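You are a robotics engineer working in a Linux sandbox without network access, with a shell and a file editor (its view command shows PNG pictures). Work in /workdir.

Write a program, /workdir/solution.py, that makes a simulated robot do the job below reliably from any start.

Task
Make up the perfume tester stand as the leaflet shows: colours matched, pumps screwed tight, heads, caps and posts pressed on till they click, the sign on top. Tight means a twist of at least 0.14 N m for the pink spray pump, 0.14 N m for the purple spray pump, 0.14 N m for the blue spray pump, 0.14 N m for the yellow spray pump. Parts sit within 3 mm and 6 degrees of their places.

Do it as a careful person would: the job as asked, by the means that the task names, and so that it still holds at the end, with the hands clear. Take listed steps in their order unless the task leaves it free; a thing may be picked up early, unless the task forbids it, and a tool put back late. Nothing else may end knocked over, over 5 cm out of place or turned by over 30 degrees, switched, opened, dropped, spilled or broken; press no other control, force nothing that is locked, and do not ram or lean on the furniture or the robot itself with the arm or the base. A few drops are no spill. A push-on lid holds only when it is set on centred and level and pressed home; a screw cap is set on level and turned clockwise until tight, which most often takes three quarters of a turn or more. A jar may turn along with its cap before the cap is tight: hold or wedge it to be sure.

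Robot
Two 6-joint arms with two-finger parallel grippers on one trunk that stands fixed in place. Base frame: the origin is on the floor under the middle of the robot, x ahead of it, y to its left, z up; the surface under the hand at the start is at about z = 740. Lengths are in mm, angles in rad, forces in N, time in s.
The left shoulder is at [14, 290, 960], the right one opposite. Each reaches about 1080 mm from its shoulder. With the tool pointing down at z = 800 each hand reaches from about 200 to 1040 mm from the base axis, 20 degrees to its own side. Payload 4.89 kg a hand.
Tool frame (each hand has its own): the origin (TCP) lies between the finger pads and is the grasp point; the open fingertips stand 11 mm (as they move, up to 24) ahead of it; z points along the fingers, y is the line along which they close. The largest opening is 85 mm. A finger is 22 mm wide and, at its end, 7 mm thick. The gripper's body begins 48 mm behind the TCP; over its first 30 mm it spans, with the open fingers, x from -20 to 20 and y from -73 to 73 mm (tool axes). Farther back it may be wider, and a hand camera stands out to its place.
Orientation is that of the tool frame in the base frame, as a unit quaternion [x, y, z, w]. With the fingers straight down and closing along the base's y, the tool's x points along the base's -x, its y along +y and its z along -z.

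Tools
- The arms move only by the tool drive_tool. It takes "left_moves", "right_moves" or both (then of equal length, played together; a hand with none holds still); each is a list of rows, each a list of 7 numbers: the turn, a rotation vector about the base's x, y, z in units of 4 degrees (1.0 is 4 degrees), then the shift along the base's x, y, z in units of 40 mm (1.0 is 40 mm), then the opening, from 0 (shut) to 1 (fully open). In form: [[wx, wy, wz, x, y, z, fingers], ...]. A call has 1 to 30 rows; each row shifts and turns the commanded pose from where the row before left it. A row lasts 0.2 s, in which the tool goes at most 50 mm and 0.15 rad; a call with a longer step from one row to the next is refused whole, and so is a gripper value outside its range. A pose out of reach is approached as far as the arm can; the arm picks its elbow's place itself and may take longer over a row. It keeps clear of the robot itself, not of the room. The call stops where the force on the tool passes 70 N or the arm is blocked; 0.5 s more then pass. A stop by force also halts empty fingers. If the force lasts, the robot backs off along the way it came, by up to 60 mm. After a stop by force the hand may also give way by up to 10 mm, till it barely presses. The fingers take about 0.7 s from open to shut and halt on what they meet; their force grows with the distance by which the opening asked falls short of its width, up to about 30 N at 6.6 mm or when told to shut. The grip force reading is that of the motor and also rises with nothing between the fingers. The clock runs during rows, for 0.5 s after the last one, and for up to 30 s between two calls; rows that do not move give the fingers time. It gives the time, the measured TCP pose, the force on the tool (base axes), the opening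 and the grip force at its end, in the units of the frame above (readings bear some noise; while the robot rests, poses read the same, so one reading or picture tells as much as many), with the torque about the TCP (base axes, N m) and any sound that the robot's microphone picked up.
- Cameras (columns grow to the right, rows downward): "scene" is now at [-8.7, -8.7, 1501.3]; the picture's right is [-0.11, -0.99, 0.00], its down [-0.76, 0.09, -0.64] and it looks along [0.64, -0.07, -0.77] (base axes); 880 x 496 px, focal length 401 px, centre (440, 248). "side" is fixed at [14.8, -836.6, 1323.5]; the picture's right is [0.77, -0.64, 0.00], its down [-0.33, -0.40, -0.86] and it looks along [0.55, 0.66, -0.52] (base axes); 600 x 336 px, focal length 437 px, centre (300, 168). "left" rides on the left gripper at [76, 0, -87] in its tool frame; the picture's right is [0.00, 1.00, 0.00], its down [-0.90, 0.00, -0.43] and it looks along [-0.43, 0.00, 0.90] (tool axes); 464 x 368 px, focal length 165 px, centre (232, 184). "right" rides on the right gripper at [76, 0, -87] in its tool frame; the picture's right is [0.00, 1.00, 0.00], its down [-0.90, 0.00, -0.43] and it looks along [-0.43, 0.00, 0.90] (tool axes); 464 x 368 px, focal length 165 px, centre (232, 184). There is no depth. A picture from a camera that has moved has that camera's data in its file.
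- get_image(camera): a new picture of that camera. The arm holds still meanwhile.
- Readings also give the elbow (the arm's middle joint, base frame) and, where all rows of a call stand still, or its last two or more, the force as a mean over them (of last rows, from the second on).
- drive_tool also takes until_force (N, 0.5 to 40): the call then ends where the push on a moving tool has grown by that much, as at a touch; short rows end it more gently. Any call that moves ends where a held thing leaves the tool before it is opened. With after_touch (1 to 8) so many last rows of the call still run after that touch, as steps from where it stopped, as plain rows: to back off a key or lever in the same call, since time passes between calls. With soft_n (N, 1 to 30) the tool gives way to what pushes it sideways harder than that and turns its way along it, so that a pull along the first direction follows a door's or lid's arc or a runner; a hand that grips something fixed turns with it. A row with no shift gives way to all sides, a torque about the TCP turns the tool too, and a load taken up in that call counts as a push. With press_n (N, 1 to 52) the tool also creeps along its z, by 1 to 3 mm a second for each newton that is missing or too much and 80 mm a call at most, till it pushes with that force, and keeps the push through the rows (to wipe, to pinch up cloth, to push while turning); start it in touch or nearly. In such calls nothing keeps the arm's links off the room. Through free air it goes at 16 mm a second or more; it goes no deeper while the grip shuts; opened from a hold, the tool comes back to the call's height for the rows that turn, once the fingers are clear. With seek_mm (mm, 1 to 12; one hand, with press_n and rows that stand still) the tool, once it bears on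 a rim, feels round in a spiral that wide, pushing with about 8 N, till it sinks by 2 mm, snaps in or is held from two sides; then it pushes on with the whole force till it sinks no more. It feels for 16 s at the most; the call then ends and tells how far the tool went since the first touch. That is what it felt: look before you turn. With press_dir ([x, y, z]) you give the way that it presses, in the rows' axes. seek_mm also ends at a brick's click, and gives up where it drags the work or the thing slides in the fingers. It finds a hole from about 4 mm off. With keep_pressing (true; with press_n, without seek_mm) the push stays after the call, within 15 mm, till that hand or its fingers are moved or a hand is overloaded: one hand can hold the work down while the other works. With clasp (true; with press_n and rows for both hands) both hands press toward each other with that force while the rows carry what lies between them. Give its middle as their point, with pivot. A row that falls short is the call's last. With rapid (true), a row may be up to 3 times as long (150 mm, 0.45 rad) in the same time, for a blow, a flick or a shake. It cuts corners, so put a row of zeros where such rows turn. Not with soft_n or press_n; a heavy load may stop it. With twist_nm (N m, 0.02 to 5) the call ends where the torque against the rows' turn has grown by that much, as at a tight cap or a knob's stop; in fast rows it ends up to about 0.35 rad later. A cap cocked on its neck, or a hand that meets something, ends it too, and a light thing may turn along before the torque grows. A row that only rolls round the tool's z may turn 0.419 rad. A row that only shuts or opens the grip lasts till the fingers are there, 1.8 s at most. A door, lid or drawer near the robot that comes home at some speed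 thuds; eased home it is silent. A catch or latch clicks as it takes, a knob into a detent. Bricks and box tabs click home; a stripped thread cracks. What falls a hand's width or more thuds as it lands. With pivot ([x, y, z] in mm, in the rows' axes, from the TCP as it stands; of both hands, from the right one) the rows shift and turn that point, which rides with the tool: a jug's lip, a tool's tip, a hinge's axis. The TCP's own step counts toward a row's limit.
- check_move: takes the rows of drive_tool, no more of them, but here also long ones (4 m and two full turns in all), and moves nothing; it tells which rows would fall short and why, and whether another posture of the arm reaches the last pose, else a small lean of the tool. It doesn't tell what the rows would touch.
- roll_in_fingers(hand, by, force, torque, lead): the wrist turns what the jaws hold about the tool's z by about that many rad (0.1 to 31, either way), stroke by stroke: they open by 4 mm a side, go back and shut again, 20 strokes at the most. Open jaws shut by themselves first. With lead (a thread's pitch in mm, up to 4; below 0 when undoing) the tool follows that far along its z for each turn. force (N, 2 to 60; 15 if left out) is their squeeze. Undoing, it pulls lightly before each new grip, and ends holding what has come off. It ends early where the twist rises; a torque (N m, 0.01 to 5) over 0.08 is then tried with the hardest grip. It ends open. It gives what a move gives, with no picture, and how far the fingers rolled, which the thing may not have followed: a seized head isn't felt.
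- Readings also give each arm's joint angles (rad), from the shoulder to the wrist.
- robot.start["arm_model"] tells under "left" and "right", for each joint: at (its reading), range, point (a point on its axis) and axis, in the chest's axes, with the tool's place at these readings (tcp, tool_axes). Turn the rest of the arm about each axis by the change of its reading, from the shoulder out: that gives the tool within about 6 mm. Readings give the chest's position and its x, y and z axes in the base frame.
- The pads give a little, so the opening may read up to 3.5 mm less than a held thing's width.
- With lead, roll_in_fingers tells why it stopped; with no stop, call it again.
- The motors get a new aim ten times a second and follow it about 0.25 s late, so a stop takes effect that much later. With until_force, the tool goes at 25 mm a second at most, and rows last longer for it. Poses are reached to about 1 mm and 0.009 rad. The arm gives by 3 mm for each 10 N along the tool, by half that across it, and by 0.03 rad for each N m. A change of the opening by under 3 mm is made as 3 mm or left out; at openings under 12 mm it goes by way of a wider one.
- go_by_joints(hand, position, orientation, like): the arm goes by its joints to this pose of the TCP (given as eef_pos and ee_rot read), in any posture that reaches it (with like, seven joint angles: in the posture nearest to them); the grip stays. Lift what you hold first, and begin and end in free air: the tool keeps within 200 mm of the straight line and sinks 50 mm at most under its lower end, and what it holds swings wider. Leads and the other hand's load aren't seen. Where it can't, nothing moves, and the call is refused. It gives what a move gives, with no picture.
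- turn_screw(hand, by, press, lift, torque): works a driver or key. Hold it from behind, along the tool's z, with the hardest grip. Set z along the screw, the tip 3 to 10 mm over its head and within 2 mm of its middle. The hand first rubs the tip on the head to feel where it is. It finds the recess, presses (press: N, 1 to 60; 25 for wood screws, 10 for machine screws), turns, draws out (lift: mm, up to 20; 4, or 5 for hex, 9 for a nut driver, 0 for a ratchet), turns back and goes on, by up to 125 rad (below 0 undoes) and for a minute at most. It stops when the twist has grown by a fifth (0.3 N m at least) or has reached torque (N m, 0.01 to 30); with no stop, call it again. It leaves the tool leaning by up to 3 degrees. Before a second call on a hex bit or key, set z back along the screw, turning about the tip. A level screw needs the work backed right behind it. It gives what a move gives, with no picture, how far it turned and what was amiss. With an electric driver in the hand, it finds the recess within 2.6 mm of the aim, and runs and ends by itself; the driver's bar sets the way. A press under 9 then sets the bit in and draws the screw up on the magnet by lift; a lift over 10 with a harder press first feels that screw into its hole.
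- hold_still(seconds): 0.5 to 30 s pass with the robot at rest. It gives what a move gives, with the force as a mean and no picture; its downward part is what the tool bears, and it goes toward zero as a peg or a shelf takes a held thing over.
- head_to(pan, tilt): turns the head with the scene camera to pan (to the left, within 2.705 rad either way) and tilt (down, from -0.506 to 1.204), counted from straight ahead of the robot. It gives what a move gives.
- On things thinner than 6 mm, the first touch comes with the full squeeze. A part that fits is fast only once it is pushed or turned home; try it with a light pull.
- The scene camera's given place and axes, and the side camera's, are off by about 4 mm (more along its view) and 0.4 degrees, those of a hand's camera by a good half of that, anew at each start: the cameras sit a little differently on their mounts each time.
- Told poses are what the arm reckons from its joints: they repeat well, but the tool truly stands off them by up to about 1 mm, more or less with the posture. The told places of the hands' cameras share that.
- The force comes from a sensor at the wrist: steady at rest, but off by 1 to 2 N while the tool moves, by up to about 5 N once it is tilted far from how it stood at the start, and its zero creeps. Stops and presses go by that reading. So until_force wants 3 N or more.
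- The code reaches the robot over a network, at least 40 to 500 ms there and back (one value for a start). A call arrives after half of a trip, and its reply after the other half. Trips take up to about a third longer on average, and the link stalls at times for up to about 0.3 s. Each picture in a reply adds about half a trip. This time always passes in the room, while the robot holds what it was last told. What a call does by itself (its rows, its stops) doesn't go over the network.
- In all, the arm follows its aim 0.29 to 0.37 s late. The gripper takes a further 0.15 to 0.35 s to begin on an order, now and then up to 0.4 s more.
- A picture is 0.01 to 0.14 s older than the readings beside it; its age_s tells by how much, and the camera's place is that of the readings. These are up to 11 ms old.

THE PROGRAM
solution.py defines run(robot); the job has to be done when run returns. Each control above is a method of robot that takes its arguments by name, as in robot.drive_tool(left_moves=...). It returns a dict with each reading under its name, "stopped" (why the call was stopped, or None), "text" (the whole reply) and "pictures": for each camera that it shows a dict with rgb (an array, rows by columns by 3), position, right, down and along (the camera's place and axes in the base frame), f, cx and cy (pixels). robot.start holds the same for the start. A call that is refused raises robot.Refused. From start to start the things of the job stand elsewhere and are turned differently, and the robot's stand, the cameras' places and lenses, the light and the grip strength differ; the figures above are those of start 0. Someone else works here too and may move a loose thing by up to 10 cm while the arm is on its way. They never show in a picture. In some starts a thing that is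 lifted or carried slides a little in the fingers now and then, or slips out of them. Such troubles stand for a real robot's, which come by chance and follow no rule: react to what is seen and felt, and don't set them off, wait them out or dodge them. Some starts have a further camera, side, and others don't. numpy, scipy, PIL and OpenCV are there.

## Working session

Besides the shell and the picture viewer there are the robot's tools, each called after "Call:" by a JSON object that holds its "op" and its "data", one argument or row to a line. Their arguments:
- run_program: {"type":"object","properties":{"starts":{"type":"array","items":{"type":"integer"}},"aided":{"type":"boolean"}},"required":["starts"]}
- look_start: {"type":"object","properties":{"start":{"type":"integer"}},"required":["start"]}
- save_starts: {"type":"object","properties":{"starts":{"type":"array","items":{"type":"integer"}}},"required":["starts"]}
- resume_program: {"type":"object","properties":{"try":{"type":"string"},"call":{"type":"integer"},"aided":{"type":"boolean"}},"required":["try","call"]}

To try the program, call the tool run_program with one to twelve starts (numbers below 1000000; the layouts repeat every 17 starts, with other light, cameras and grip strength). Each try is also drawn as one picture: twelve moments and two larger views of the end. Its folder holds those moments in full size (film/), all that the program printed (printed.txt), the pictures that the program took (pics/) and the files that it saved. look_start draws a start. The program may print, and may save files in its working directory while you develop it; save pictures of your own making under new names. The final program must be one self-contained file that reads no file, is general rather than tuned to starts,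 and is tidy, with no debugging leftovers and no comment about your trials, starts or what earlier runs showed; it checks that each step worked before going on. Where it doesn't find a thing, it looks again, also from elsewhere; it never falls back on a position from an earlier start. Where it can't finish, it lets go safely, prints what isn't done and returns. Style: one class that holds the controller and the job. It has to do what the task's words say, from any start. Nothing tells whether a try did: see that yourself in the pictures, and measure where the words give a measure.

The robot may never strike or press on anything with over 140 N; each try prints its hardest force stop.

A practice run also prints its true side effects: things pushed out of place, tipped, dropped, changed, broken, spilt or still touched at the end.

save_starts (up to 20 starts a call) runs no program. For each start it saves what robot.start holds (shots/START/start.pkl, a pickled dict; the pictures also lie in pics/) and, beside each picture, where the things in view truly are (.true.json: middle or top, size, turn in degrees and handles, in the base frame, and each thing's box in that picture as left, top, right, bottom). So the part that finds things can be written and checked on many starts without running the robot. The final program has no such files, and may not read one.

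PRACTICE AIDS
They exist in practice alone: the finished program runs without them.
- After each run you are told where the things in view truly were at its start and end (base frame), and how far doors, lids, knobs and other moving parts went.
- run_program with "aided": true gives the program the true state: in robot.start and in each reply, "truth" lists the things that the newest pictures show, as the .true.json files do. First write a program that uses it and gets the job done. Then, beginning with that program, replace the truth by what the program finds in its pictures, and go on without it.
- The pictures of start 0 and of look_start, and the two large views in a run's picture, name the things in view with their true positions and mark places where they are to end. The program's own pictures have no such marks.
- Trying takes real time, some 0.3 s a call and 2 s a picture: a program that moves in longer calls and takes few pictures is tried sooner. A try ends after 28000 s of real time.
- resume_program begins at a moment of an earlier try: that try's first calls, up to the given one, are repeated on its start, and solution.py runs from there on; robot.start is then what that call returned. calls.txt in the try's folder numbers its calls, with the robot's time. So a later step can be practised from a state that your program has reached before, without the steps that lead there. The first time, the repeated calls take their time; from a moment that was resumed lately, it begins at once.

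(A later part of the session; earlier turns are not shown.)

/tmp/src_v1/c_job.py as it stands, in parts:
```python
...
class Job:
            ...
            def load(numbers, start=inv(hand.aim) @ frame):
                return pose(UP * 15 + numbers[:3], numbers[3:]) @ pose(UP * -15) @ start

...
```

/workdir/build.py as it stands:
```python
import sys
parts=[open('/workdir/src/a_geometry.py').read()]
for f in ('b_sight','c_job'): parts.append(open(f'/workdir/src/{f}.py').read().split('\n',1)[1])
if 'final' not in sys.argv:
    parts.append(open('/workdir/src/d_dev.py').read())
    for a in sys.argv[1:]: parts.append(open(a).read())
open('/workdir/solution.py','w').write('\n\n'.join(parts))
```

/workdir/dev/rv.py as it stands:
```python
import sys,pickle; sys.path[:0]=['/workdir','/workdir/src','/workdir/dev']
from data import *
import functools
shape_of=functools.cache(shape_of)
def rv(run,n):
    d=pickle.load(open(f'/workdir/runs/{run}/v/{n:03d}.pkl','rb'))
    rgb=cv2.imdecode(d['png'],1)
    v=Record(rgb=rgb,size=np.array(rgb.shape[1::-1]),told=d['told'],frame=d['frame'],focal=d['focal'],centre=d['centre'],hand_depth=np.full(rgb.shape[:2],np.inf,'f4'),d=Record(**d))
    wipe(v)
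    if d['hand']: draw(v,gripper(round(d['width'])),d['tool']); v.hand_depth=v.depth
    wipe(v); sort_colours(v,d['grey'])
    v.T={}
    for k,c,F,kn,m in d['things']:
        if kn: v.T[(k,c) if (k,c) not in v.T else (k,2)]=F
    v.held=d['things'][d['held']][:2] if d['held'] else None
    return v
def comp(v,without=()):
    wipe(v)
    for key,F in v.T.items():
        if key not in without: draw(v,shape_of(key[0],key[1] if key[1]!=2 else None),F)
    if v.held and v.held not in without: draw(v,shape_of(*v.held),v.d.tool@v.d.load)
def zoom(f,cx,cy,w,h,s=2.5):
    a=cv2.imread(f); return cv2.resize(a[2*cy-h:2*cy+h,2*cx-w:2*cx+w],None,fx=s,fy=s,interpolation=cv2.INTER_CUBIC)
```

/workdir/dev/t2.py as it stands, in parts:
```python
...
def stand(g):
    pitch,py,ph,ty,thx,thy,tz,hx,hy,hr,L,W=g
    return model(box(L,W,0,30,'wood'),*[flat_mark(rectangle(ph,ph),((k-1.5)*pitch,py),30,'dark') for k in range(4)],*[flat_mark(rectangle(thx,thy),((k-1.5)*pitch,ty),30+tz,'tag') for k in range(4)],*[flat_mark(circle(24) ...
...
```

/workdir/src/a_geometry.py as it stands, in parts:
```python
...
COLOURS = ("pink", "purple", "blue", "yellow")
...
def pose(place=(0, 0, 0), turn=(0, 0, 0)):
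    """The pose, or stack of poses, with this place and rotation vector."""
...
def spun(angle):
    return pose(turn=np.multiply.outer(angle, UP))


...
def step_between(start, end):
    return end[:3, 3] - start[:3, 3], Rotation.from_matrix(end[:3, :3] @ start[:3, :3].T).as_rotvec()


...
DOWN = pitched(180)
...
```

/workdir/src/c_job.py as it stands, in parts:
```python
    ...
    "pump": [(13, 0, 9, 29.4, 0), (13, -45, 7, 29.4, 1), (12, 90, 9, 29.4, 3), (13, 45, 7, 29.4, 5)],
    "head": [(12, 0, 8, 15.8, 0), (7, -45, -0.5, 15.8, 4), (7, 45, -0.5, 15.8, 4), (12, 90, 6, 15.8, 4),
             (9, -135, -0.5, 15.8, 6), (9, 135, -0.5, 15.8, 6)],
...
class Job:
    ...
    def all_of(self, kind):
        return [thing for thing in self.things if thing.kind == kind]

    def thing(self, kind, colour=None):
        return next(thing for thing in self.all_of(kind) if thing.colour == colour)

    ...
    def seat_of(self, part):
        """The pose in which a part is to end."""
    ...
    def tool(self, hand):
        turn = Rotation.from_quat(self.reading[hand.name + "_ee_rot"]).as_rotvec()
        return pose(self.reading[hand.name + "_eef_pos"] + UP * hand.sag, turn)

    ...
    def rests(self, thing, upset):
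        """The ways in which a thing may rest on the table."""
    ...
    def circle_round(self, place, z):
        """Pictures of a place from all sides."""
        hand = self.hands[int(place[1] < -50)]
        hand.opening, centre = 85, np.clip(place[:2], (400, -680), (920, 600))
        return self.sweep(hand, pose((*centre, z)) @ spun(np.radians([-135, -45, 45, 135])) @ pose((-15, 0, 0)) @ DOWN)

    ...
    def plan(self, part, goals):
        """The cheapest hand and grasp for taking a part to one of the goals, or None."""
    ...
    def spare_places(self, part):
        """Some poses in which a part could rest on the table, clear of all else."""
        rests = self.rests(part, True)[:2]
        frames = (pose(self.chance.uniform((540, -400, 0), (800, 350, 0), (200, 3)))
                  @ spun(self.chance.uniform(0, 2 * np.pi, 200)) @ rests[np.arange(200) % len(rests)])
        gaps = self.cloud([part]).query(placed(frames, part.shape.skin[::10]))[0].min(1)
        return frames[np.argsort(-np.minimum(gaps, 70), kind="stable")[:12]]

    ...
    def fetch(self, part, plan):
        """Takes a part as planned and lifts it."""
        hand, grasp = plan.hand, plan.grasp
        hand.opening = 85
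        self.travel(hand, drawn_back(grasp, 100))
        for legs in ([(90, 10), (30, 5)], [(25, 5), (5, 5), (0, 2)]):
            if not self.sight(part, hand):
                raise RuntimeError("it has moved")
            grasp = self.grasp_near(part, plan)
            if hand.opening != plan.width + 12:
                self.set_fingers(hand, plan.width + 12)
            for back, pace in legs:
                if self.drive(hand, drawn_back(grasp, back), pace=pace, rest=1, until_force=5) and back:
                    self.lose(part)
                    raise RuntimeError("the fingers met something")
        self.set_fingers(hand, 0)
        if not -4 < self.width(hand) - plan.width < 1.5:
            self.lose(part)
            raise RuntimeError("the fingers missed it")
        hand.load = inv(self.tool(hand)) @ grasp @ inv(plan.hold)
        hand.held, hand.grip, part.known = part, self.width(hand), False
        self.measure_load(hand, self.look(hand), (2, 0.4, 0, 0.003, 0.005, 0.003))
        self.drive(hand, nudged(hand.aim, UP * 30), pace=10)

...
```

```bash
        self.release(hand)
        part.frame = nudged(self.seat_of(part) @ spin, UP * seating.rest * (not part.fast))

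    def push(self, hand, depth, force):
        """Pushes down until it clicks, the force is reached or the depth is used up. Tells whether it clicked."""
        start = hand.aim
        for step in np.arange(3, depth + force / 2.3, 3):
            if self.clicked or self.reading[hand.name + "_ft_force"][2] > force:
                break
            self.drive(hand, nudged(start, UP * -step), pace=1)
        self.drive(hand, nudged(hand.aim, UP * max(self.tool(hand)[2, 3] - hand.aim[2, 3], 0)))
        return self.clicked

    def inspect(self, part, hand):
        """Checks by sight that a part is on its seat. Gives the seat, and the part's height over it."""
        if hand.opening < 50:
            self.set_fingers(hand, 50)
        view = self.look(hand)
        seat = self.sight_seat(view, part)
        frame, support, score = self.confirm(part, view, (0.4, 0.4, 4, 0, 0, 0.02), pose(part.frame[:3, 3]))
        if support < 0.25 or support + score < 0:
            self.lose(part)
            raise RuntimeError("it isn't on its seat")
        return seat, (frame - seat)[2, 3]

    def from_above(self, part, tips, opening):
        """Brings a hand over a mounted part. Gives the hand, and its pose with the tips at that height on the part."""
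        holds = spins(24) @ pose(UP * (tips + fingertip(opening))) @ DOWN
        choices = self.best_tool(at_height(self.seat_of(part), part.frame[2, 3]) @ holds, opening,
                                 [part] + self.column(part), self.hands)
        cost, hand, hold = min([(cost + 2 * hand.parked, hand, holds[index])
                                for hand, (cost, index) in zip(self.hands, choices)], key=lambda one: one[0])
        if not np.isfinite(cost):
            raise RuntimeError("there is no room over it")
        hand.opening = 50
        self.travel(hand, drawn_back(at_height(self.seat_of(part), part.frame[2, 3]) @ hold, APPROACH))
        seat, height = self.inspect(part, hand)
        tool = nudged(seat, UP * np.clip(height, 0, SEATING[part.kind].rim)) @ hold
        self.set_fingers(hand, opening)
        self.drive(hand, drawn_back(tool, APPROACH - 15), pace=10, rest=1)
        return hand, tool

    def press(self, part):
        """Presses a part home with the shut fingertips."""
        top, force = part.shape.corners[:, 2].max(), 50 if SEATING[part.kind].push else 15
        hand, tool = self.from_above(part, top, 0)
        self.clicked = False
        for back, pace in ((5, 5), (-10, 1.2)):
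            if self.drive(hand, drawn_back(tool, back), pace=pace, until_force=5):
                break
        part.fast = self.push(hand, 8, force) or not SEATING[part.kind].push
        self.drive(hand, drawn_back(tool, APPROACH), pace=15, rest=1)
        return hand

    def screw(self, pump):
        """Turns a pump down until the twist is well over what counts as tight."""
        hand, tool = self.from_above(pump, 4, 42)
        if self.drive(hand, tool, pace=4, rest=1, until_force=6):
            raise RuntimeError("the fingers met something")
        self.set_fingers(hand, 0)
        if abs(self.width(hand) - 28.5) > 3:
            raise RuntimeError("the fingers missed it")
        for _ in range(5):
            self.reading = self.robot.roll_in_fingers(hand=hand.name, by=8, force=30, torque=TWIST, lead=3)
            pump.fast = "torque asked" in (self.reading["stopped"] or "")
            if pump.fast:
                break
        hand.aim = self.tool(hand)
        self.set_fingers(hand, 44)
        self.release(hand)
        return hand

    def mount(self, part, plan):
        """Takes a part to its seat, makes it fast and checks it, going on from the state that it is in."""
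        hand = self.holder(part)
        if not part.mounted:
            if not hand:
                hand = plan.hand
                self.fetch(part, plan)
            elif part.tries % 2 == 0:
                return self.set_down(hand)
            if (goal := self.goal_for(hand, self.seat_of(part))) is None:
                return self.set_down(hand)
            self.insert(hand, goal)
        if not (part.fast and hand):
            hand = self.screw(part) if part.kind == "pump" else self.press(part)
        if not part.fast:
            raise RuntimeError("it doesn't get fast")
        part.frame = at_height(part.frame, self.seat_of(part)[2, 3])
        if self.inspect(part, hand)[1] > 3.5 and not SEATING[part.kind].push:
            part.fast = False
            raise RuntimeError("it sits too high")
        part.done = True

    def recover(self):
        """After a trouble: notes a lost load, and opens and draws back the empty hands."""
        for hand in self.hands:
            hand.aim = self.tool(hand)
            if hand.held and abs(self.width(hand) - hand.grip) > 4:
                hand.held.frame = hand.aim @ hand.load
                self.lose(hand.held)
                hand.held = None
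            if not (hand.parked or hand.held):
                self.release(hand)

    def attempt(self, name, action, *arguments):
        """Does something, and gets clear again if it goes wrong. Tells whether it went well."""
        try:
            action(*arguments)
            return True
        except (RuntimeError, self.robot.Refused) as trouble:
            print(f"{name}: {trouble}")
        for _ in range(2):
            with contextlib.suppress(RuntimeError, self.robot.Refused):
                self.recover()
                break
        return False

    def do_step(self, parts):
        """Mounts the parts of one step of the leaflet, the handiest first. Tells whether all are done."""
        while left := [part for part in parts if not part.done and part.tries < TRIES]:
            self.daring = min(part.tries for part in left)
            begun = [part for part in left if part.mounted or self.holder(part)]
            lost = [part for part in left if not part.known]
            if begun:
                part, plan = begun[0], None
            elif lost:
                lost[0].tries += not self.attempt(lost[0].name, self.locate, lost[0])
                continue
            else:
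                plans = [(part, self.plan(part, self.seat_of(part))) for part in left]
                part, plan = min(plans, key=lambda one: one[1].cost + 3 * one[0].tries if one[1] else np.inf)
                if not (plan := plan or self.plan(part, self.spare_places(part))):
                    print(f"{part.name}: there is no way to take it")
                    part.tries, part.known = part.tries + 1, False
                    continue
            self.daring = part.tries
            self.attempt(part.name, self.mount, part, plan)
            part.tries += 1
            if part.tries >= TRIES and self.holder(part):
                break
        return all(part.done for part in parts)

    def run(self):
        for self.daring in range(3):
            if self.attempt("the table", self.get_bearings):
                all(self.do_step(self.all_of(kind)) for kind in SEATING)
                break
        for hand in self.hands:
            if hand.held:
                self.attempt(hand.held.name, self.set_down, hand)
            self.attempt("the hands", self.park, hand)
        left = [thing.name for thing in self.things if thing.kind in SEATING and not thing.done]
        print("Not done: " + ", ".join(left) if left else "The stand is made up.")


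def run(robot):
    Job(robot).run()
EOF
sed -i 's/^import copy$/import contextlib\nimport copy/' src/a_geometry.py
python - <<'EOF'
d=open('/workdir/src/d_dev.py').read()
i=d.index("def _flush(job)"); j=d.index("def _trace(")
d=d[:i]+'''def _flush(job):
    for v, held in _L.views[-1:]:
        if v.hand:
            w = copy.copy(v); wipe(w); items = [(t.shape, t.frame) for t in job.around()]
            if held and v.hand.held is held: items.append((held.shape, v.tool @ v.hand.load))
            for it in items: draw(w, *it)
            _overlay(w, items, f'v/{v.n:03d}.jpg')
    _L.views = []
'''+d[j:]
i=d.index("for _n in ('get_bearings'"); j=d.index("def _drive2")
d=d[:i]+'''for _n in ('get_bearings', 'locate', 'fetch', 'insert', 'release', 'press', 'screw', 'mount', 'recover', 'park', 'from_above', 'set_down', 'lose'):
    if hasattr(Job, _n): _trace(_n)
for _n in ('plan', 'search', 'push', 'lower', 'sight', 'on_seat'):
    if hasattr(Job, _n): _trace(_n, quiet=True)
def _fr(s, a, r, pre): return a[0].frame if pre is None else _d(pre, a[0].frame) + ' ' + _s(a[0].frame)
_trace('measure', _fr, True); _trace('examine', _fr, True)
def _wrap(name, text):
    f = getattr(Job, name)
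    def g(self, *a, **k):
        r = f(self, *a, **k); _log(name, text(self, a, r)); return r
    setattr(Job, name, g)
_wrap('confirm', lambda s, a, r: f"{a[0].name} v{a[1].n} sup {r[1]:.2f} col {r[2]:.2f} {_d(inv(a[3]) @ a[3], inv(a[3]) @ r[0] @ inv(a[0].frame) @ a[3])}")
_wrap('sight_seat', lambda s, a, r: f"{a[1].name} {(r - s.seat_of(a[1]))[:3, 3]}")
_wrap('inspect', lambda s, a, r: f"{a[0].name} h {r[1]:.2f}")
_trace('calibrate', lambda s, a, r, pre: 0 if pre is None else f"{_d(np.eye(4), a[0].twist)} sag {a[0].sag:.2f} {_s(s.stand.frame)}", True)
_look, _drive = Job.look, Job.drive
def _look2(self, hand=None):
    v = _look(self, hand); v.n = _L.n; _L.n += 1; _log('look', v.n)
    _L.views.append((v, hand and hand.held))
    _pk.dump(dict(png=cv2.imencode('.png', v.rgb)[1], told=v.told, frame=v.frame, focal=v.focal, centre=v.centre, hand=hand and hand.name, tool=hand and v.tool, width=hand and self.width(hand), held=hand and hand.held and [t is hand.held for t in self.things].index(True), load=hand and hand.load, grey=np.median(self.greys[hand.name if hand else 'scene'] or [np.full(3, 90.0)], 0), things=[(t.kind, t.colour, t.frame, t.known, t.mounted) for t in self.things], truth=getattr(_L, 'truth', None)), open(f'v/{v.n:03d}.pkl', 'wb'))
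    return v
'''+d[j:]
open('/workdir/src/d_dev.py','w').write(d)
EOF
python build.py; python -c "import solution"; wc solution.py; df -h /workdir | tail -1; du -sh runs/008_start0 runs/008_start0/*
```

```text
 1356  8535 71556 solution.py
/dev/vda        252G  2.0G   80G   3% /
67M	runs/008_start0
```

```bash
cd /workdir; python - <<'EOF'
c=open('src/c_job.py').read()
c=c.replace('''        hand.load = inv(self.tool(hand)) @ grasp @ inv(plan.hold)
''','''        shift, turn = step_between(np.eye(4), inv(self.tool(hand)) @ grasp)
        hand.load = pose(shift * (1, 0, 1), turn * (0, 1, 0)) @ inv(plan.hold)
''')
c=c.replace("@ pose((-15, 0, 0)) @ DOWN)","@ pose((-90, 0, 0)) @ DOWN)")
open('src/c_job.py','w').write(c)
EOF
python build.py; cat > /tmp/p.py <<'EOF'
import sys,pickle,time; sys.path[:0]=['/workdir','/workdir/src','/workdir/dev']
from c_job import *
from rv import rv
np.set_printoptions(precision=2,suppress=True,linewidth=220)
start=pickle.load(open('/workdir/shots/0/start.pkl','rb'))
job=Job(Record(start=start,Refused=KeyError))
v=rv('008_start0',58)
for t,(k,c,F,kn,m) in zip(job.things,v.d.things): t.frame,t.known,t.mounted=F,kn,m
for c in COLOURS: job.pockets[c]=tuple((inv(job.stand.frame)@job.thing('bottle',c).frame)[:2,3])
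rng=np.random.default_rng(1)
for kind in ('head','cap','post','sign'):
    part=job.all_of(kind)[0]; keep=part.frame
    for r,rest in enumerate(job.rests(part,True)):
        out=[]
        for i in range(6):
            P=job.spare_places(part)[0]
            part.frame=pose(P[:3,3]*(1,1,0))@spun(rng.uniform(0,7))@rest
            t=time.time(); p=job.plan(part,job.seat_of(part)); tag=''
            if not p: p=job.plan(part,job.spare_places(part)); tag='R'
            out.append(f"{tag}{p.cost:.0f}/{np.degrees(np.arctan2(-p.hold[0,2],-p.hold[2,2])):.0f}({time.time()-t:.0f}s)" if p else 'none')
        print(kind,r,*out)
    part.frame=keep
EOF
python /tmp/p.py
```

```text
head 0 0/-0(0s) 0/-0(1s) 2/-0(1s) 1/-0(0s) 2/-0(1s) 0/-0(0s)
head 1 9/90(1s) 6/90(1s) 6/90(1s) 8/90(1s) 8/90(1s) 6/90(1s)
head 2 none none none none none none
cap 0 2/-0(1s) 0/-0(1s) 0/-0(0s) 0/-0(0s) 0/-0(1s) 2/-0(0s)
cap 1 R5/90(7s) 5/-45(1s) 5/45(1s) 6/90(1s) 5/-45(1s) 8/90(1s)
cap 2 R6/135(3s) R7/-135(2s) R6/135(3s) R6/135(2s) R7/-135(3s) R6/135(3s)
post 0 9/90(0s) none 6/90(0s) 8/90(0s) 6/90(0s) 9/90(0s)
sign 0 1/-0(0s) 0/-0(0s) 0/-0(0s) 1/-0(0s) 0/-0(0s) 1/-0(0s)
sign 1 none none none none none none
```

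```bash
cd /workdir; sed -i 's/, -0\.5, 15\.8/, -1.2, 15.8/g' src/c_job.py; python build.py
```

```text
(no output)
```

Call:
{"op": "run_program", "data": {
  "starts": [1,2,3,4,5,6,7,8,9,10,11,12],
  "aided": true
}}

```text
start 1: the program ran to its end; ended at 1528 s after 631 calls; force stops 0; side effects: none; picture: runs/010_start1/film.png
truly, at the start (base frame, mm): tester stand middle [621.0, 43.0, 755.0], turned -89.0 degrees; pink perfume bottle middle [746.0, 244.0, 782.0], turned -89.0 degrees; purple perfume bottle middle [475.0, 251.0, 782.0], turned -101.0 degrees; blue perfume bottle middle [557.0, 466.0, 782.0], turned 142.0 degrees; yellow perfume bottle middle [680.0, 490.0, 782.0], turned 73.0 degrees; scent sign middle [760.0, 26.0, 765.0], turned 99.0 degrees; pink spray pump middle [481.0, -172.0, 755.0], turned -32.0 degrees; pink spray head middle [650.0, -191.0, 748.0], turned 75.0 degrees; pink dust cap middle [868.0, -293.0, 756.0], turned 19.0 degrees; purple spray pump middle [711.0, -294.0, 793.0], turned 105.0 degrees; purple spray head middle [494.0, 26.0, 748.0], turned 146.0 degrees; purple dust cap middle [470.0, -299.0, 756.0], turned 163.0 degrees; blue spray pump middle [547.0, -483.0, 755.0], turned -9.0 degrees; blue spray head middle [519.0, -52.0, 748.0], turned -45.0 degrees; blue dust cap middle [587.0, -272.0, 756.0], turned 22.0 degrees; yellow spray pump middle [628.0, -353.0, 755.0], turned -79.0 degrees
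truly, at the end (base frame, mm): tester stand middle [621.0, 43.0, 755.0], turned -90.0 degrees; pink perfume bottle middle [597.0, 148.0, 790.0], turned -179.0 degrees; purple perfume bottle middle [597.0, 78.0, 790.0], turned -89.0 degrees; blue perfume bottle middle [598.0, 8.0, 790.0], turned 91.0 degrees; yellow perfume bottle middle [598.0, -61.0, 790.0], turned 1.0 degrees; scent sign middle [669.0, 44.0, 910.0], turned 91.0 degrees; pink spray pump middle [597.0, 148.0, 809.0], turned 165.0 degrees; pink spray head middle [597.0, 148.0, 856.0], turned 67.0 degrees; pink dust cap middle [597.0, 148.0, 855.0], turned -34.0 degrees; purple spray pump middle [597.0, 78.0, 809.0], turned -22.0 degrees; purple spray head middle [597.0, 78.0, 856.0], turned 174.0 degrees; purple dust cap middle [597.0, 78.0, 855.0], turned -33.0 degrees; blue spray pump middle [598.0, 8.0, 809.0], turned -86.0 degrees; blue spray head middle [598.0, 8.0, 856.0], turned -74.0 degrees; blue dust cap middle [598.0, 8.0, 855.0], turned -162.0 degrees; yellow spray pump middle [598.0, -61.0, 809.0], turned -159.0 degrees
The stand is made up.

start 2: the program ran to its end; ended at 1512 s after 566 calls; force stops 0; side effects: none; picture: runs/010_start2/film.png
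truly, at the start (base frame, mm): tester stand middle [662.0, -50.0, 755.0], turned -90.0 degrees; pink perfume bottle middle [830.0, 130.0, 782.0], turned 81.0 degrees; purple perfume bottle middle [541.0, 197.0, 782.0], turned 79.0 degrees; blue perfume bottle middle [554.0, 118.0, 782.0], turned 37.0 degrees; yellow perfume bottle middle [651.0, 182.0, 782.0], turned 45.0 degrees; scent sign middle [836.0, -51.0, 765.0], turned 127.0 degrees; pink spray pump middle [555.0, -52.0, 754.0], turned -10.0 degrees; pink spray head middle [574.0, -398.0, 748.0], turned -43.0 degrees; pink dust cap middle [542.0, -261.0, 756.0], turned 40.0 degrees; purple spray pump middle [783.0, -225.0, 755.0], turned -45.0 degrees; purple spray head middle [913.0, -276.0, 748.0], turned -179.0 degrees; purple dust cap middle [675.0, -367.0, 756.0], turned -83.0 degrees; blue spray pump middle [539.0, 18.0, 754.0], turned 160.0 degrees; blue spray head middle [608.0, -328.0, 748.0], turned -95.0 degrees; blue dust cap middle [564.0, -489.0, 756.0], turned -98.0 degrees; yellow spray pump middle [676.0, -271.0, 755.0], turned -62.0 degrees
truly, at the end (base frame, mm): tester stand middle [662.0, -50.0, 755.0], turned -90.0 degrees; pink perfume bottle middle [638.0, 55.0, 790.0], turned 90.0 degrees; purple perfume bottle middle [638.0, -15.0, 790.0], turned 90.0 degrees; blue perfume bottle middle [639.0, -85.0, 790.0], turned 0.0 degrees; yellow perfume bottle middle [639.0, -155.0, 790.0], turned 0.0 degrees; scent sign middle [836.0, -51.0, 765.0], turned 127.0 degrees; pink spray pump middle [556.0, -52.0, 754.0], turned -10.0 degrees; pink spray head middle [574.0, -398.0, 748.0], turned -43.0 degrees; pink dust cap middle [542.0, -261.0, 756.0], turned 40.0 degrees; purple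 spray pump middle [783.0, -225.0, 755.0], turned -45.0 degrees; purple spray head middle [913.0, -276.0, 748.0], turned -179.0 degrees; purple dust cap middle [675.0, -367.0, 756.0], turned -83.0 degrees; blue spray pump middle [539.0, 18.0, 754.0], turned 160.0 degrees; blue spray head middle [608.0, -328.0, 748.0], turned -95.0 degrees; blue dust cap middle [564.0, -489.0, 756.0], turned -98.0 degrees; yellow spray pump middle [676.0, -271.0, 755.0], turned -62.0 degrees
pink pump: there is no way to take it
pink pump: there is no way to take it
pink pump: there is no way to take it
pink pump: there is no way to take it
pink pump: there is no way to take it
pink pump: there is no way to take it
pink pump: there is no way to take it
blue pump: the fingers met something
purple pump: there is no way to take it
purple pump: there is no way to take it
purple pump: there is no way to take it
purple pump: there is no way to take it
purple pump: the arm fell short
purple pump: there is no way to take it
purple pump: there is no way to take it
blue pump: there is no way to take it
blue pump: there is no way to take it
blue pump: there is no way to take it
blue pump: there is no way to take it
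blue pump: there is no way to take it
blue pump: there is no way to take it
yellow pump: there is no way to take it
yellow pump: there is no way to take it
yellow pump: there is no way to take it
yellow pump: there is no way to take it
yellow pump: there is no way to take it
yellow pump: there is no way to take it
yellow pump: there is no way to take it
Not done: the sign, the post, the post, pink pump, purple pump, blue pump, yellow pump, pink cap, purple cap, blue cap, yellow cap, pink head, purple head, blue head, yellow head

start 3: the program ran to its end; ended at 1755 s after 719 calls; force stops 0; side effects: none; picture: runs/010_start3/film.png
truly, at the start (base frame, mm): tester stand middle [661.0, -83.0, 755.0], turned -90.0 degrees; pink perfume bottle middle [948.0, 255.0, 782.0], turned 93.0 degrees; purple perfume bottle middle [578.0, 305.0, 782.0], turned 80.0 degrees; blue perfume bottle middle [550.0, 126.0, 782.0], turned -92.0 degrees; yellow perfume bottle middle [795.0, 360.0, 782.0], turned 124.0 degrees; scent sign middle [847.0, -46.0, 765.0], turned -112.0 degrees; pink spray pump middle [788.0, -580.0, 755.0], turned -69.0 degrees; pink spray head middle [571.0, -491.0, 748.0], turned 90.0 degrees; pink dust cap middle [534.0, -11.0, 756.0], turned -152.0 degrees; purple spray pump middle [699.0, -463.0, 755.0], turned -152.0 degrees; purple spray head middle [594.0, -607.0, 748.0], turned -178.0 degrees; purple dust cap middle [855.0, -428.0, 756.0], turned -174.0 degrees; blue spray pump middle [530.0, -195.0, 755.0], turned -133.0 degrees; blue spray head middle [831.0, -360.0, 748.0], turned 42.0 degrees; blue dust cap middle [697.0, -377.0, 756.0], turned -54.0 degrees; yellow spray pump middle [625.0, -284.0, 755.0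], turned -54.0 degrees
truly, at the end (base frame, mm): tester stand middle [661.0, -83.0, 755.0], turned -90.0 degrees; pink perfume bottle middle [637.0, 21.0, 790.0], turned 90.0 degrees; purple perfume bottle middle [637.0, -49.0, 790.0], turned 90.0 degrees; blue perfume bottle middle [638.0, -119.0, 790.0], turned -90.0 degrees; yellow perfume bottle middle [638.0, -189.0, 790.0], turned 91.0 degrees; scent sign middle [709.0, -82.0, 910.0], turned -90.0 degrees; pink spray pump middle [637.0, 21.0, 809.0], turned 146.0 degrees; pink dust cap middle [637.0, 21.0, 855.0], turned 120.0 degrees; purple spray pump middle [637.0, -49.0, 809.0], turned 169.0 degrees; purple dust cap middle [637.0, -49.0, 855.0], turned 89.0 degrees; blue spray pump middle [638.0, -119.0, 809.0], turned -176.0 degrees; blue dust cap middle [638.0, -119.0, 855.0], turned -121.0 degrees; yellow spray pump middle [638.0, -189.0, 809.0], turned -162.0 degrees; yellow dust cap middle [638.0, -189.0, 855.0], turned -4.0 degrees; brass post middle [709.0, 37.0, 830.0], turned 82.0 degrees; brass post middle [710.0, -203.0, 830.0], turned -119.0 degrees
pink bottle: it doesn't go in
pink bottle: it doesn't go in
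The stand is made up.

start 4: the program ran to its end; ended at 1119 s after 412 calls; force stops 0; side effects: none; picture: runs/010_start4/film.png
truly, at the start (base frame, mm): tester stand middle [586.0, -85.0, 755.0], turned -92.0 degrees; pink perfume bottle middle [625.0, 151.0, 782.0], turned 34.0 degrees; purple perfume bottle middle [592.0, 456.0, 782.0], turned -78.0 degrees; blue perfume bottle middle [813.0, 222.0, 782.0], turned 64.0 degrees; yellow perfume bottle middle [483.0, 167.0, 782.0], turned 157.0 degrees; scent sign middle [726.0, -89.0, 765.0], turned -109.0 degrees; pink spray pump middle [691.0, -552.0, 755.0], turned 29.0 degrees; pink spray head middle [592.0, -360.0, 748.0], turned 126.0 degrees; pink dust cap middle [503.0, -439.0, 756.0], turned 12.0 degrees; purple spray pump middle [711.0, -482.0, 755.0], turned 14.0 degrees; purple spray head middle [482.0, -79.0, 748.0], turned -138.0 degrees; purple dust cap middle [527.0, -541.0, 756.0], turned -109.0 degrees; blue spray pump middle [409.0, -42.0, 755.0], turned 40.0 degrees; blue spray head middle [556.0, -469.0, 748.0], turned 101.0 degrees; blue dust cap middle [464.0, -143.0, 756.0], turned -161.0 degrees; yellow spray pump middle [523.0, -293.0, 755.0], turned 153.0 degrees
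truly, at the end (base frame, mm): tester stand middle [586.0, -85.0, 755.0], turned -92.0 degrees; pink perfume bottle middle [565.0, 21.0, 790.0], turned 0.0 degrees; purple perfume bottle middle [563.0, -49.0, 790.0], turned -91.0 degrees; blue perfume bottle middle [561.0, -119.0, 790.0], turned 0.0 degrees; yellow perfume bottle middle [557.0, -190.0, 790.0], turned 178.0 degrees; scent sign middle [726.0, -89.0, 765.0], turned -109.0 degrees; pink spray pump middle [565.0, 21.0, 809.0], turned 165.0 degrees; pink spray head middle [592.0, -360.0, 748.0], turned 126.0 degrees; pink dust cap middle [503.0, -439.0, 756.0], turned 12.0 degrees; purple spray pump middle [563.0, -49.0, 809.0], turned -161.0 degrees; purple spray head middle [482.0, -79.0, 748.0], turned -138.0 degrees; purple dust cap middle [527.0, -541.0, 756.0], turned -109.0 degrees; blue spray pump middle [561.0, -119.0, 809.0], turned -139.0 degrees; blue spray head middle [556.0, -469.0, 748.0], turned 101.0 degrees; blue dust cap middle [464.0, -143.0, 756.0], turned -161.0 degrees; yellow spray pump middle [523.0, -293.0, 755.0], turned 153.0 degrees
yellow pump: there is no way to take it
yellow pump: there is no way to take it
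yellow pump: there is no way to take it
yellow pump: there is no way to take it
yellow pump: there is no way to take it
yellow pump: there is no way to take it
yellow pump: there is no way to take it
Not done: the sign, the post, the post, yellow pump, pink cap, purple cap, blue cap, yellow cap, pink head, purple head, blue head, yellow head

start 5: the program ran to its end; ended at 389 s after 180 calls; force stops 1, the hardest at 102 N; side effects: none; picture: runs/010_start5/film.png
truly, at the start (base frame, mm): tester stand middle [583.0, 10.0, 755.0], turned -64.0 degrees; pink perfume bottle middle [775.0, 395.0, 782.0], turned -133.0 degrees; purple perfume bottle middle [581.0, 253.0, 782.0], turned 126.0 degrees; blue perfume bottle middle [495.0, 400.0, 782.0], turned 34.0 degrees; yellow perfume bottle middle [560.0, 538.0, 782.0], turned 85.0 degrees; scent sign middle [784.0, -13.0, 765.0], turned -71.0 degrees; pink spray pump middle [551.0, -369.0, 755.0], turned -111.0 degrees; pink spray head middle [615.0, -414.0, 748.0], turned -6.0 degrees; pink dust cap middle [429.0, -144.0, 756.0], turned 94.0 degrees; purple spray pump middle [487.0, -244.0, 755.0], turned 77.0 degrees; purple spray head middle [648.0, -519.0, 748.0], turned -133.0 degrees; purple dust cap middle [612.0, -307.0, 756.0], turned 85.0 degrees; blue spray pump middle [486.0, -370.0, 755.0], turned -98.0 degrees; blue spray head middle [650.0, -190.0, 748.0], turned -84.0 degrees; blue dust cap middle [555.0, -220.0, 756.0], turned -130.0 degrees; yellow spray pump middle [831.0, -452.0, 755.0], turned -162.0 degrees
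truly, at the end (base frame, mm): tester stand middle [583.0, 10.0, 755.0], turned -64.0 degrees; pink perfume bottle middle [553.0, 318.0, 758.0], turned -85.0 degrees; purple perfume bottle middle [546.0, 30.0, 790.0], turned 116.0 degrees; blue perfume bottle middle [576.0, -33.0, 790.0], turned 26.0 degrees; yellow perfume bottle middle [607.0, -96.0, 790.0], turned 26.0 degrees; scent sign middle [784.0, -13.0, 765.0], turned -71.0 degrees; pink spray pump middle [551.0, -369.0, 755.0], turned -111.0 degrees; pink spray head middle [615.0, -414.0, 748.0], turned -6.0 degrees; pink dust cap middle [429.0, -144.0, 756.0], turned 94.0 degrees; purple spray pump middle [487.0, -244.0, 755.0], turned 77.0 degrees; purple spray head middle [648.0, -519.0, 748.0], turned -133.0 degrees; purple dust cap middle [612.0, -307.0, 756.0], turned 85.0 degrees; blue spray pump middle [486.0, -370.0, 755.0], turned -98.0 degrees; blue spray head middle [650.0, -190.0, 748.0], turned -84.0 degrees; blue dust cap middle [555.0, -220.0, 756.0], turned -130.0 degrees; yellow spray pump middle [831.0, -452.0, 755.0], turned -162.0 degrees
pink bottle: stopped in row 8 (left hand): the force on the tool passed its limit at 102 N (the readings are from after the stop); the commanded pose is now the measured one
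pink bottle: the arm fell short
pink bottle: the arm fell short
pink bottle: the arm fell short
pink bottle: the arm fell short
pink bottle: the arm fell short
the hands: the arm fell short
Not done: the sign, the post, the post, pink bottle, pink pump, purple pump, blue pump, yellow pump, pink cap, purple cap, blue cap, yellow cap, pink head, purple head, blue head, yellow head

start 6: the program ran to its end; ended at 1683 s after 635 calls; force stops 0; side effects: none; picture: runs/010_start6/film.png
truly, at the start (base frame, mm): tester stand middle [706.0, -164.0, 755.0], turned -78.0 degrees; pink perfume bottle middle [616.0, 310.0, 782.0], turned -113.0 degrees; purple perfume bottle middle [704.0, 90.0, 782.0], turned 18.0 degrees; blue perfume bottle middle [575.0, -118.0, 782.0], turned -74.0 degrees; yellow perfume bottle middle [534.0, 80.0, 782.0], turned -51.0 degrees; scent sign middle [879.0, 27.0, 765.0], turned -84.0 degrees; pink spray pump middle [556.0, -301.0, 755.0], turned -78.0 degrees; pink spray head middle [600.0, -397.0, 748.0], turned -51.0 degrees; pink dust cap middle [852.0, -220.0, 756.0], turned 40.0 degrees; purple spray pump middle [500.0, -612.0, 755.0], turned -81.0 degrees; purple spray head middle [835.0, -321.0, 748.0], turned -44.0 degrees; purple dust cap middle [830.0, -566.0, 756.0], turned 125.0 degrees; blue spray pump middle [910.0, -581.0, 755.0], turned 148.0 degrees; blue spray head middle [708.0, -583.0, 748.0], turned -179.0 degrees; blue dust cap middle [501.0, -161.0, 756.0], turned -139.0 degrees; yellow spray pump middle [528.0, -411.0, 755.0], turned 34.0 degrees
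truly, at the end (base frame, mm): tester stand middle [706.0, -164.0, 755.0], turned -78.0 degrees; pink perfume bottle middle [662.0, -66.0, 790.0], turned -168.0 degrees; purple perfume bottle middle [675.0, -134.0, 790.0], turned -167.0 degrees; blue perfume bottle middle [690.0, -203.0, 790.0], turned -77.0 degrees; yellow perfume bottle middle [704.0, -272.0, 790.0], turned -167.0 degrees; scent sign middle [879.0, 27.0, 765.0], turned -84.0 degrees; pink spray pump middle [662.0, -66.0, 809.0], turned 137.0 degrees; pink spray head middle [662.0, -66.0, 856.0], turned -101.0 degrees; pink dust cap middle [852.0, -220.0, 756.0], turned 40.0 degrees; purple spray pump middle [675.0, -134.0, 809.0], turned -132.0 degrees; purple spray head middle [675.0, -134.0, 856.0], turned -100.0 degrees; purple dust cap middle [830.0, -566.0, 756.0], turned 125.0 degrees; blue spray pump middle [690.0, -203.0, 809.0], turned -145.0 degrees; blue spray head middle [690.0, -203.0, 856.0], turned 85.0 degrees; blue dust cap middle [501.0, -161.0, 756.0], turned -139.0 degrees; yellow spray pump middle [704.0, -272.0, 809.0], turned -151.0 degrees
yellow head: there is no way to take it
yellow head: there is no way to take it
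yellow head: there is no way to take it
yellow head: there is no way to take it
yellow head: there is no way to take it
yellow head: it isn't found
yellow head: it has moved
Not done: the sign, the post, the post, pink cap, purple cap, blue cap, yellow cap, yellow head

start 7: the program ran to its end; ended at 1845 s after 781 calls; force stops 0; side effects: none; picture: runs/010_start7/film.png
truly, at the start (base frame, mm): tester stand middle [538.0, -38.0, 755.0], turned -87.0 degrees; pink perfume bottle middle [517.0, 324.0, 782.0], turned 91.0 degrees; purple perfume bottle middle [479.0, 158.0, 782.0], turned -66.0 degrees; blue perfume bottle middle [675.0, 2.0, 782.0], turned -144.0 degrees; yellow perfume bottle middle [455.0, 222.0, 782.0], turned 109.0 degrees; scent sign middle [735.0, 198.0, 765.0], turned -88.0 degrees; pink spray pump middle [783.0, -390.0, 755.0], turned 134.0 degrees; pink spray head middle [393.0, -111.0, 748.0], turned 146.0 degrees; pink dust cap middle [472.0, -440.0, 756.0], turned -53.0 degrees; purple spray pump middle [590.0, -589.0, 755.0], turned 6.0 degrees; purple spray head middle [581.0, -366.0, 748.0], turned -58.0 degrees; purple dust cap middle [586.0, -228.0, 756.0], turned -13.0 degrees; blue spray pump middle [482.0, -251.0, 755.0], turned 48.0 degrees; blue spray head middle [586.0, -441.0, 748.0], turned -91.0 degrees; blue dust cap middle [733.0, -103.0, 756.0], turned -28.0 degrees; yellow spray pump middle [760.0, -259.0, 755.0], turned -136.0 degrees
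truly, at the end (base frame, mm): tester stand middle [538.0, -38.0, 755.0], turned -87.0 degrees; pink perfume bottle middle [508.0, 65.0, 790.0], turned 93.0 degrees; purple perfume bottle middle [512.0, -4.0, 790.0], turned -86.0 degrees; blue perfume bottle middle [515.0, -74.0, 790.0], turned -176.0 degrees; yellow perfume bottle middle [519.0, -145.0, 790.0], turned 94.0 degrees; scent sign middle [585.0, -34.0, 910.0], turned -87.0 degrees; pink spray pump middle [508.0, 65.0, 809.0], turned 57.0 degrees; pink spray head middle [508.0, 65.0, 856.0], turned 77.0 degrees; pink dust cap middle [508.0, 65.0, 855.0], turned 107.0 degrees; purple spray pump middle [512.0, -4.0, 809.0], turned 173.0 degrees; purple spray head middle [512.0, -4.0, 856.0], turned -116.0 degrees; purple dust cap middle [512.0, -4.0, 855.0], turned 167.0 degrees; blue spray pump middle [515.0, -74.0, 809.0], turned -156.0 degrees; blue dust cap middle [515.0, -74.0, 855.0], turned -25.0 degrees; yellow spray pump middle [519.0, -145.0, 809.0], turned -88.0 degrees; yellow dust cap middle [519.0, -145.0, 855.0], turned 11.0 degrees
yellow head: there is no way to take it
the post: it doesn't go in
the post: there is no way to take it
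The stand is made up.

start 8: the program ran to its end; ended at 441 s after 195 calls; force stops 0; side effects: none; picture: runs/010_start8/film.png
truly, at the start (base frame, mm): tester stand middle [644.0, 31.0, 755.0], turned -100.0 degrees; pink perfume bottle middle [663.0, 306.0, 782.0], turned 148.0 degrees; purple perfume bottle middle [592.0, 288.0, 782.0], turned 65.0 degrees; blue perfume bottle middle [506.0, 30.0, 782.0], turned -22.0 degrees; yellow perfume bottle middle [737.0, 240.0, 782.0], turned -108.0 degrees; scent sign middle [852.0, 176.0, 765.0], turned -97.0 degrees; pink spray pump middle [598.0, -218.0, 755.0], turned 135.0 degrees; pink spray head middle [519.0, -191.0, 748.0], turned -141.0 degrees; pink dust cap middle [668.0, -308.0, 756.0], turned 37.0 degrees; purple spray pump middle [863.0, -153.0, 755.0], turned 171.0 degrees; purple spray head middle [501.0, -101.0, 748.0], turned 51.0 degrees; purple dust cap middle [943.0, -366.0, 756.0], turned -178.0 degrees; blue spray pump middle [581.0, -404.0, 755.0], turned -15.0 degrees; blue spray head middle [856.0, -256.0, 748.0], turned -40.0 degrees; blue dust cap middle [780.0, 71.0, 756.0], turned -6.0 degrees; yellow spray pump middle [509.0, -280.0, 755.0], turned -38.0 degrees
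truly, at the end (base frame, mm): tester stand middle [644.0, 31.0, 755.0], turned -100.0 degrees; pink perfume bottle middle [605.0, 116.0, 788.0], turned 119.0 degrees; purple perfume bottle middle [626.0, 70.0, 790.0], turned -10.0 degrees; blue perfume bottle middle [615.0, 0.0, 790.0], turned 80.0 degrees; yellow perfume bottle middle [603.0, -69.0, 790.0], turned 170.0 degrees; scent sign middle [852.0, 176.0, 765.0], turned -97.0 degrees; pink spray pump middle [598.0, -218.0, 755.0], turned 135.0 degrees; pink spray head middle [519.0, -191.0, 748.0], turned -141.0 degrees; pink dust cap middle [668.0, -308.0, 756.0], turned 37.0 degrees; purple spray pump middle [863.0, -153.0, 755.0], turned 171.0 degrees; purple spray head middle [501.0, -101.0, 748.0], turned 51.0 degrees; purple dust cap middle [943.0, -366.0, 756.0], turned -178.0 degrees; blue spray pump middle [581.0, -404.0, 755.0], turned -15.0 degrees; blue spray head middle [856.0, -256.0, 748.0], turned -40.0 degrees; blue dust cap middle [780.0, 71.0, 756.0], turned -6.0 degrees; yellow spray pump middle [509.0, -280.0, 755.0], turned -38.0 degrees
pink bottle: it has slipped out
pink bottle: it has moved
pink bottle: it has moved
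pink bottle: it has moved
pink bottle: the fingers met something
pink bottle: it has moved
pink bottle: it has moved
Not done: the sign, the post, the post, pink bottle, pink pump, purple pump, blue pump, yellow pump, pink cap, purple cap, blue cap, yellow cap, pink head, purple head, blue head, yellow head

start 9: the program ran to its end; ended at 1015 s after 364 calls; force stops 0; side effects: none; picture: runs/010_start9/film.png
truly, at the start (base frame, mm): tester stand middle [473.0, -118.0, 755.0], turned -101.0 degrees; pink perfume bottle middle [430.0, 174.0, 782.0], turned -84.0 degrees; purple perfume bottle middle [460.0, 239.0, 782.0], turned -146.0 degrees; blue perfume bottle middle [552.0, 180.0, 782.0], turned 16.0 degrees; yellow perfume bottle middle [685.0, 82.0, 782.0], turned 6.0 degrees; scent sign middle [653.0, -84.0, 765.0], turned -72.0 degrees; pink spray pump middle [500.0, -479.0, 755.0], turned 118.0 degrees; pink spray head middle [413.0, -427.0, 748.0], turned -130.0 degrees; pink dust cap middle [478.0, -375.0, 756.0], turned -115.0 degrees; purple spray pump middle [703.0, -433.0, 755.0], turned 88.0 degrees; purple spray head middle [437.0, -481.0, 748.0], turned 0.0 degrees; purple dust cap middle [535.0, -315.0, 756.0], turned -161.0 degrees; blue spray pump middle [712.0, -294.0, 755.0], turned -37.0 degrees; blue spray head middle [439.0, -591.0, 748.0], turned 104.0 degrees; blue dust cap middle [347.0, -438.0, 756.0], turned -62.0 degrees; yellow spray pump middle [689.0, -562.0, 755.0], turned 57.0 degrees
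truly, at the end (base frame, mm): tester stand middle [473.0, -118.0, 755.0], turned -101.0 degrees; pink perfume bottle middle [501.0, -15.0, 788.0], turned 81.0 degrees; purple perfume bottle middle [456.0, -79.0, 790.0], turned 171.0 degrees; blue perfume bottle middle [443.0, -148.0, 790.0], turned -8.0 degrees; yellow perfume bottle middle [430.0, -217.0, 790.0], turned -9.0 degrees; scent sign middle [653.0, -84.0, 765.0], turned -72.0 degrees; pink spray pump middle [770.0, 310.0, 752.0], turned 170.0 degrees; pink spray head middle [413.0, -427.0, 748.0], turned -130.0 degrees; pink dust cap middle [478.0, -375.0, 756.0], turned -115.0 degrees; purple spray pump middle [456.0, -79.0, 809.0], turned -164.0 degrees; purple spray head middle [437.0, -481.0, 748.0], turned 0.0 degrees; purple dust cap middle [535.0, -315.0, 756.0], turned -161.0 degrees; blue spray pump middle [443.0, -148.0, 809.0], turned -94.0 degrees; blue spray head middle [439.0, -591.0, 748.0], turned 104.0 degrees; blue dust cap middle [347.0, -438.0, 756.0], turned -62.0 degrees; yellow spray pump middle [430.0, -217.0, 809.0], turned -80.0 degrees
pink pump: it doesn't go in
pink pump: it doesn't go in
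pink pump: it doesn't go in
pink pump: it doesn't go in
yellow pump: there is no way to take it
yellow pump: there is no way to take it
Not done: the sign, the post, the post, pink pump, pink cap, purple cap, blue cap, yellow cap, pink head, purple head, blue head, yellow head

start 10: the program ran to its end; ended at 1272 s after 418 calls; force stops 0; side effects: none; picture: runs/010_start10/film.png
truly, at the start (base frame, mm): tester stand middle [509.0, -46.0, 755.0], turned 84.0 degrees; pink perfume bottle middle [676.0, 136.0, 782.0], turned 78.0 degrees; purple perfume bottle middle [514.0, 153.0, 782.0], turned 145.0 degrees; blue perfume bottle middle [388.0, -204.0, 782.0], turned -158.0 degrees; yellow perfume bottle middle [516.0, 412.0, 782.0], turned 89.0 degrees; scent sign middle [746.0, -21.0, 765.0], turned -59.0 degrees; pink spray pump middle [561.0, -291.0, 755.0], turned -59.0 degrees; pink spray head middle [528.0, -415.0, 748.0], turned 46.0 degrees; pink dust cap middle [595.0, -455.0, 756.0], turned -13.0 degrees; purple spray pump middle [455.0, -346.0, 755.0], turned 114.0 degrees; purple spray head middle [760.0, -196.0, 748.0], turned -75.0 degrees; purple dust cap middle [437.0, -487.0, 756.0], turned -154.0 degrees; blue spray pump middle [756.0, -251.0, 755.0], turned -176.0 degrees; blue spray head middle [867.0, -443.0, 748.0], turned 163.0 degrees; blue dust cap middle [675.0, -202.0, 756.0], turned -10.0 degrees; yellow spray pump middle [575.0, -572.0, 755.0], turned 140.0 degrees
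truly, at the end (base frame, mm): tester stand middle [509.0, -46.0, 755.0], turned 84.0 degrees; pink perfume bottle middle [523.0, -152.0, 790.0], turned 84.0 degrees; purple perfume bottle middle [529.0, -83.0, 790.0], turned 85.0 degrees; blue perfume bottle middle [536.0, -13.0, 790.0], turned -4.0 degrees; yellow perfume bottle middle [543.0, 57.0, 790.0], turned -3.0 degrees; scent sign middle [746.0, -21.0, 765.0], turned -59.0 degrees; pink spray pump middle [552.0, -308.0, 752.0], turned 36.0 degrees; pink spray head middle [528.0, -415.0, 748.0], turned 46.0 degrees; pink dust cap middle [595.0, -455.0, 756.0], turned -13.0 degrees; purple spray pump middle [529.0, -83.0, 809.0], turned -90.0 degrees; purple spray head middle [760.0, -196.0, 748.0], turned -75.0 degrees; purple dust cap middle [437.0, -487.0, 756.0], turned -154.0 degrees; blue spray pump middle [536.0, -13.0, 809.0], turned -164.0 degrees; blue spray head middle [867.0, -443.0, 748.0], turned 163.0 degrees; blue dust cap middle [675.0, -202.0, 756.0], turned -10.0 degrees; yellow spray pump middle [543.0, 57.0, 809.0], turned 104.0 degrees
pink pump: it doesn't go in
pink pump: it doesn't go in
pink pump: it doesn't go in
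Not done: the sign, the post, the post, pink pump, pink cap, purple cap, blue cap, yellow cap, pink head, purple head, blue head, yellow head

start 11: the program ran to its end; ended at 1047 s after 353 calls; force stops 0; side effects: none; picture: runs/010_start11/film.png
truly, at the start (base frame, mm): tester stand middle [676.0, -90.0, 755.0], turned 99.0 degrees; pink perfume bottle middle [591.0, 193.0, 782.0], turned -57.0 degrees; purple perfume bottle middle [585.0, 112.0, 782.0], turned -83.0 degrees; blue perfume bottle middle [518.0, 43.0, 782.0], turned 127.0 degrees; yellow perfume bottle middle [828.0, 179.0, 782.0], turned -70.0 degrees; scent sign middle [825.0, -58.0, 765.0], turned -84.0 degrees; pink spray pump middle [908.0, -383.0, 755.0], turned -1.0 degrees; pink spray head middle [533.0, -318.0, 748.0], turned 177.0 degrees; pink dust cap middle [589.0, -531.0, 756.0], turned -69.0 degrees; purple spray pump middle [877.0, -519.0, 755.0], turned -75.0 degrees; purple spray head middle [673.0, -285.0, 748.0], turned -103.0 degrees; purple dust cap middle [500.0, -520.0, 756.0], turned -24.0 degrees; blue spray pump middle [828.0, -256.0, 755.0], turned -153.0 degrees; blue spray head middle [492.0, -449.0, 748.0], turned -87.0 degrees; blue dust cap middle [534.0, -234.0, 756.0], turned 114.0 degrees; yellow spray pump middle [604.0, -435.0, 755.0], turned -92.0 degrees
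truly, at the end (base frame, mm): tester stand middle [676.0, -90.0, 755.0], turned 99.0 degrees; pink perfume bottle middle [717.0, -190.0, 790.0], turned 100.0 degrees; purple perfume bottle middle [706.0, -120.0, 790.0], turned -79.0 degrees; blue perfume bottle middle [695.0, -51.0, 790.0], turned -170.0 degrees; yellow perfume bottle middle [683.0, 18.0, 790.0], turned -170.0 degrees; scent sign middle [825.0, -58.0, 765.0], turned -84.0 degrees; pink spray pump middle [908.0, -383.0, 755.0], turned -1.0 degrees; pink spray head middle [533.0, -318.0, 748.0], turned 177.0 degrees; pink dust cap middle [589.0, -531.0, 756.0], turned -69.0 degrees; purple spray pump middle [706.0, -120.0, 809.0], turned -144.0 degrees; purple spray head middle [673.0, -285.0, 748.0], turned -103.0 degrees; purple dust cap middle [500.0, -520.0, 756.0], turned -24.0 degrees; blue spray pump middle [695.0, -51.0, 809.0], turned -130.0 degrees; blue spray head middle [492.0, -449.0, 748.0], turned -87.0 degrees; blue dust cap middle [534.0, -234.0, 756.0], turned 114.0 degrees; yellow spray pump middle [683.0, 18.0, 809.0], turned 175.0 degrees
pink pump: there is no way to take it
pink pump: there is no way to take it
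pink pump: there is no way to take it
pink pump: there is no way to take it
pink pump: there is no way to take it
pink pump: there is no way to take it
pink pump: there is no way to take it
Not done: the sign, the post, the post, pink pump, pink cap, purple cap, blue cap, yellow cap, pink head, purple head, blue head, yellow head

start 12: the program ran to its end; ended at 1326 s after 484 calls; force stops 0; side effects: none; picture: runs/010_start12/film.png
truly, at the start (base frame, mm): tester stand middle [527.0, -113.0, 755.0], turned -93.0 degrees; pink perfume bottle middle [645.0, 284.0, 782.0], turned 160.0 degrees; purple perfume bottle middle [711.0, 75.0, 782.0], turned 130.0 degrees; blue perfume bottle middle [413.0, 56.0, 782.0], turned -80.0 degrees; yellow perfume bottle middle [584.0, 107.0, 782.0], turned 158.0 degrees; scent sign middle [788.0, -26.0, 765.0], turned -85.0 degrees; pink spray pump middle [672.0, -101.0, 755.0], turned 56.0 degrees; pink spray head middle [409.0, -481.0, 748.0], turned -102.0 degrees; pink dust cap middle [687.0, -252.0, 756.0], turned -57.0 degrees; purple spray pump middle [744.0, -241.0, 755.0], turned 101.0 degrees; purple spray head middle [534.0, -329.0, 748.0], turned -134.0 degrees; purple dust cap middle [529.0, -621.0, 756.0], turned -9.0 degrees; blue spray pump middle [503.0, -430.0, 755.0], turned -119.0 degrees; blue spray head middle [720.0, -622.0, 748.0], turned 56.0 degrees; blue dust cap middle [409.0, -255.0, 756.0], turned -97.0 degrees; yellow spray pump middle [542.0, -556.0, 755.0], turned 171.0 degrees
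truly, at the end (base frame, mm): tester stand middle [527.0, -113.0, 755.0], turned -93.0 degrees; pink perfume bottle middle [508.0, -7.0, 790.0], turned 89.0 degrees; purple perfume bottle middle [504.0, -78.0, 790.0], turned 88.0 degrees; blue perfume bottle middle [502.0, -147.0, 790.0], turned -93.0 degrees; yellow perfume bottle middle [498.0, -217.0, 790.0], turned 89.0 degrees; scent sign middle [788.0, -26.0, 765.0], turned -85.0 degrees; pink spray pump middle [508.0, -7.0, 809.0], turned 90.0 degrees; pink spray head middle [409.0, -481.0, 748.0], turned -102.0 degrees; pink dust cap middle [687.0, -252.0, 756.0], turned -57.0 degrees; purple spray pump middle [504.0, -78.0, 809.0], turned 160.0 degrees; purple spray head middle [504.0, -78.0, 856.0], turned 154.0 degrees; purple dust cap middle [529.0, -621.0, 756.0], turned -9.0 degrees; blue spray pump middle [502.0, -147.0, 809.0], turned -91.0 degrees; blue spray head middle [502.0, -147.0, 856.0], turned 70.0 degrees; blue dust cap middle [409.0, -255.0, 756.0], turned -97.0 degrees; yellow spray pump middle [498.0, -217.0, 809.0], turned -89.0 degrees
purple pump: it doesn't go in
pink head: there is no way to take it
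pink head: there is no way to take it
pink head: there is no way to take it
pink head: there is no way to take it
pink head: there is no way to take it
pink head: there is no way to take it
pink head: there is no way to take it
Not done: the sign, the post, the post, pink cap, purple cap, blue cap, yellow cap, pink head
```

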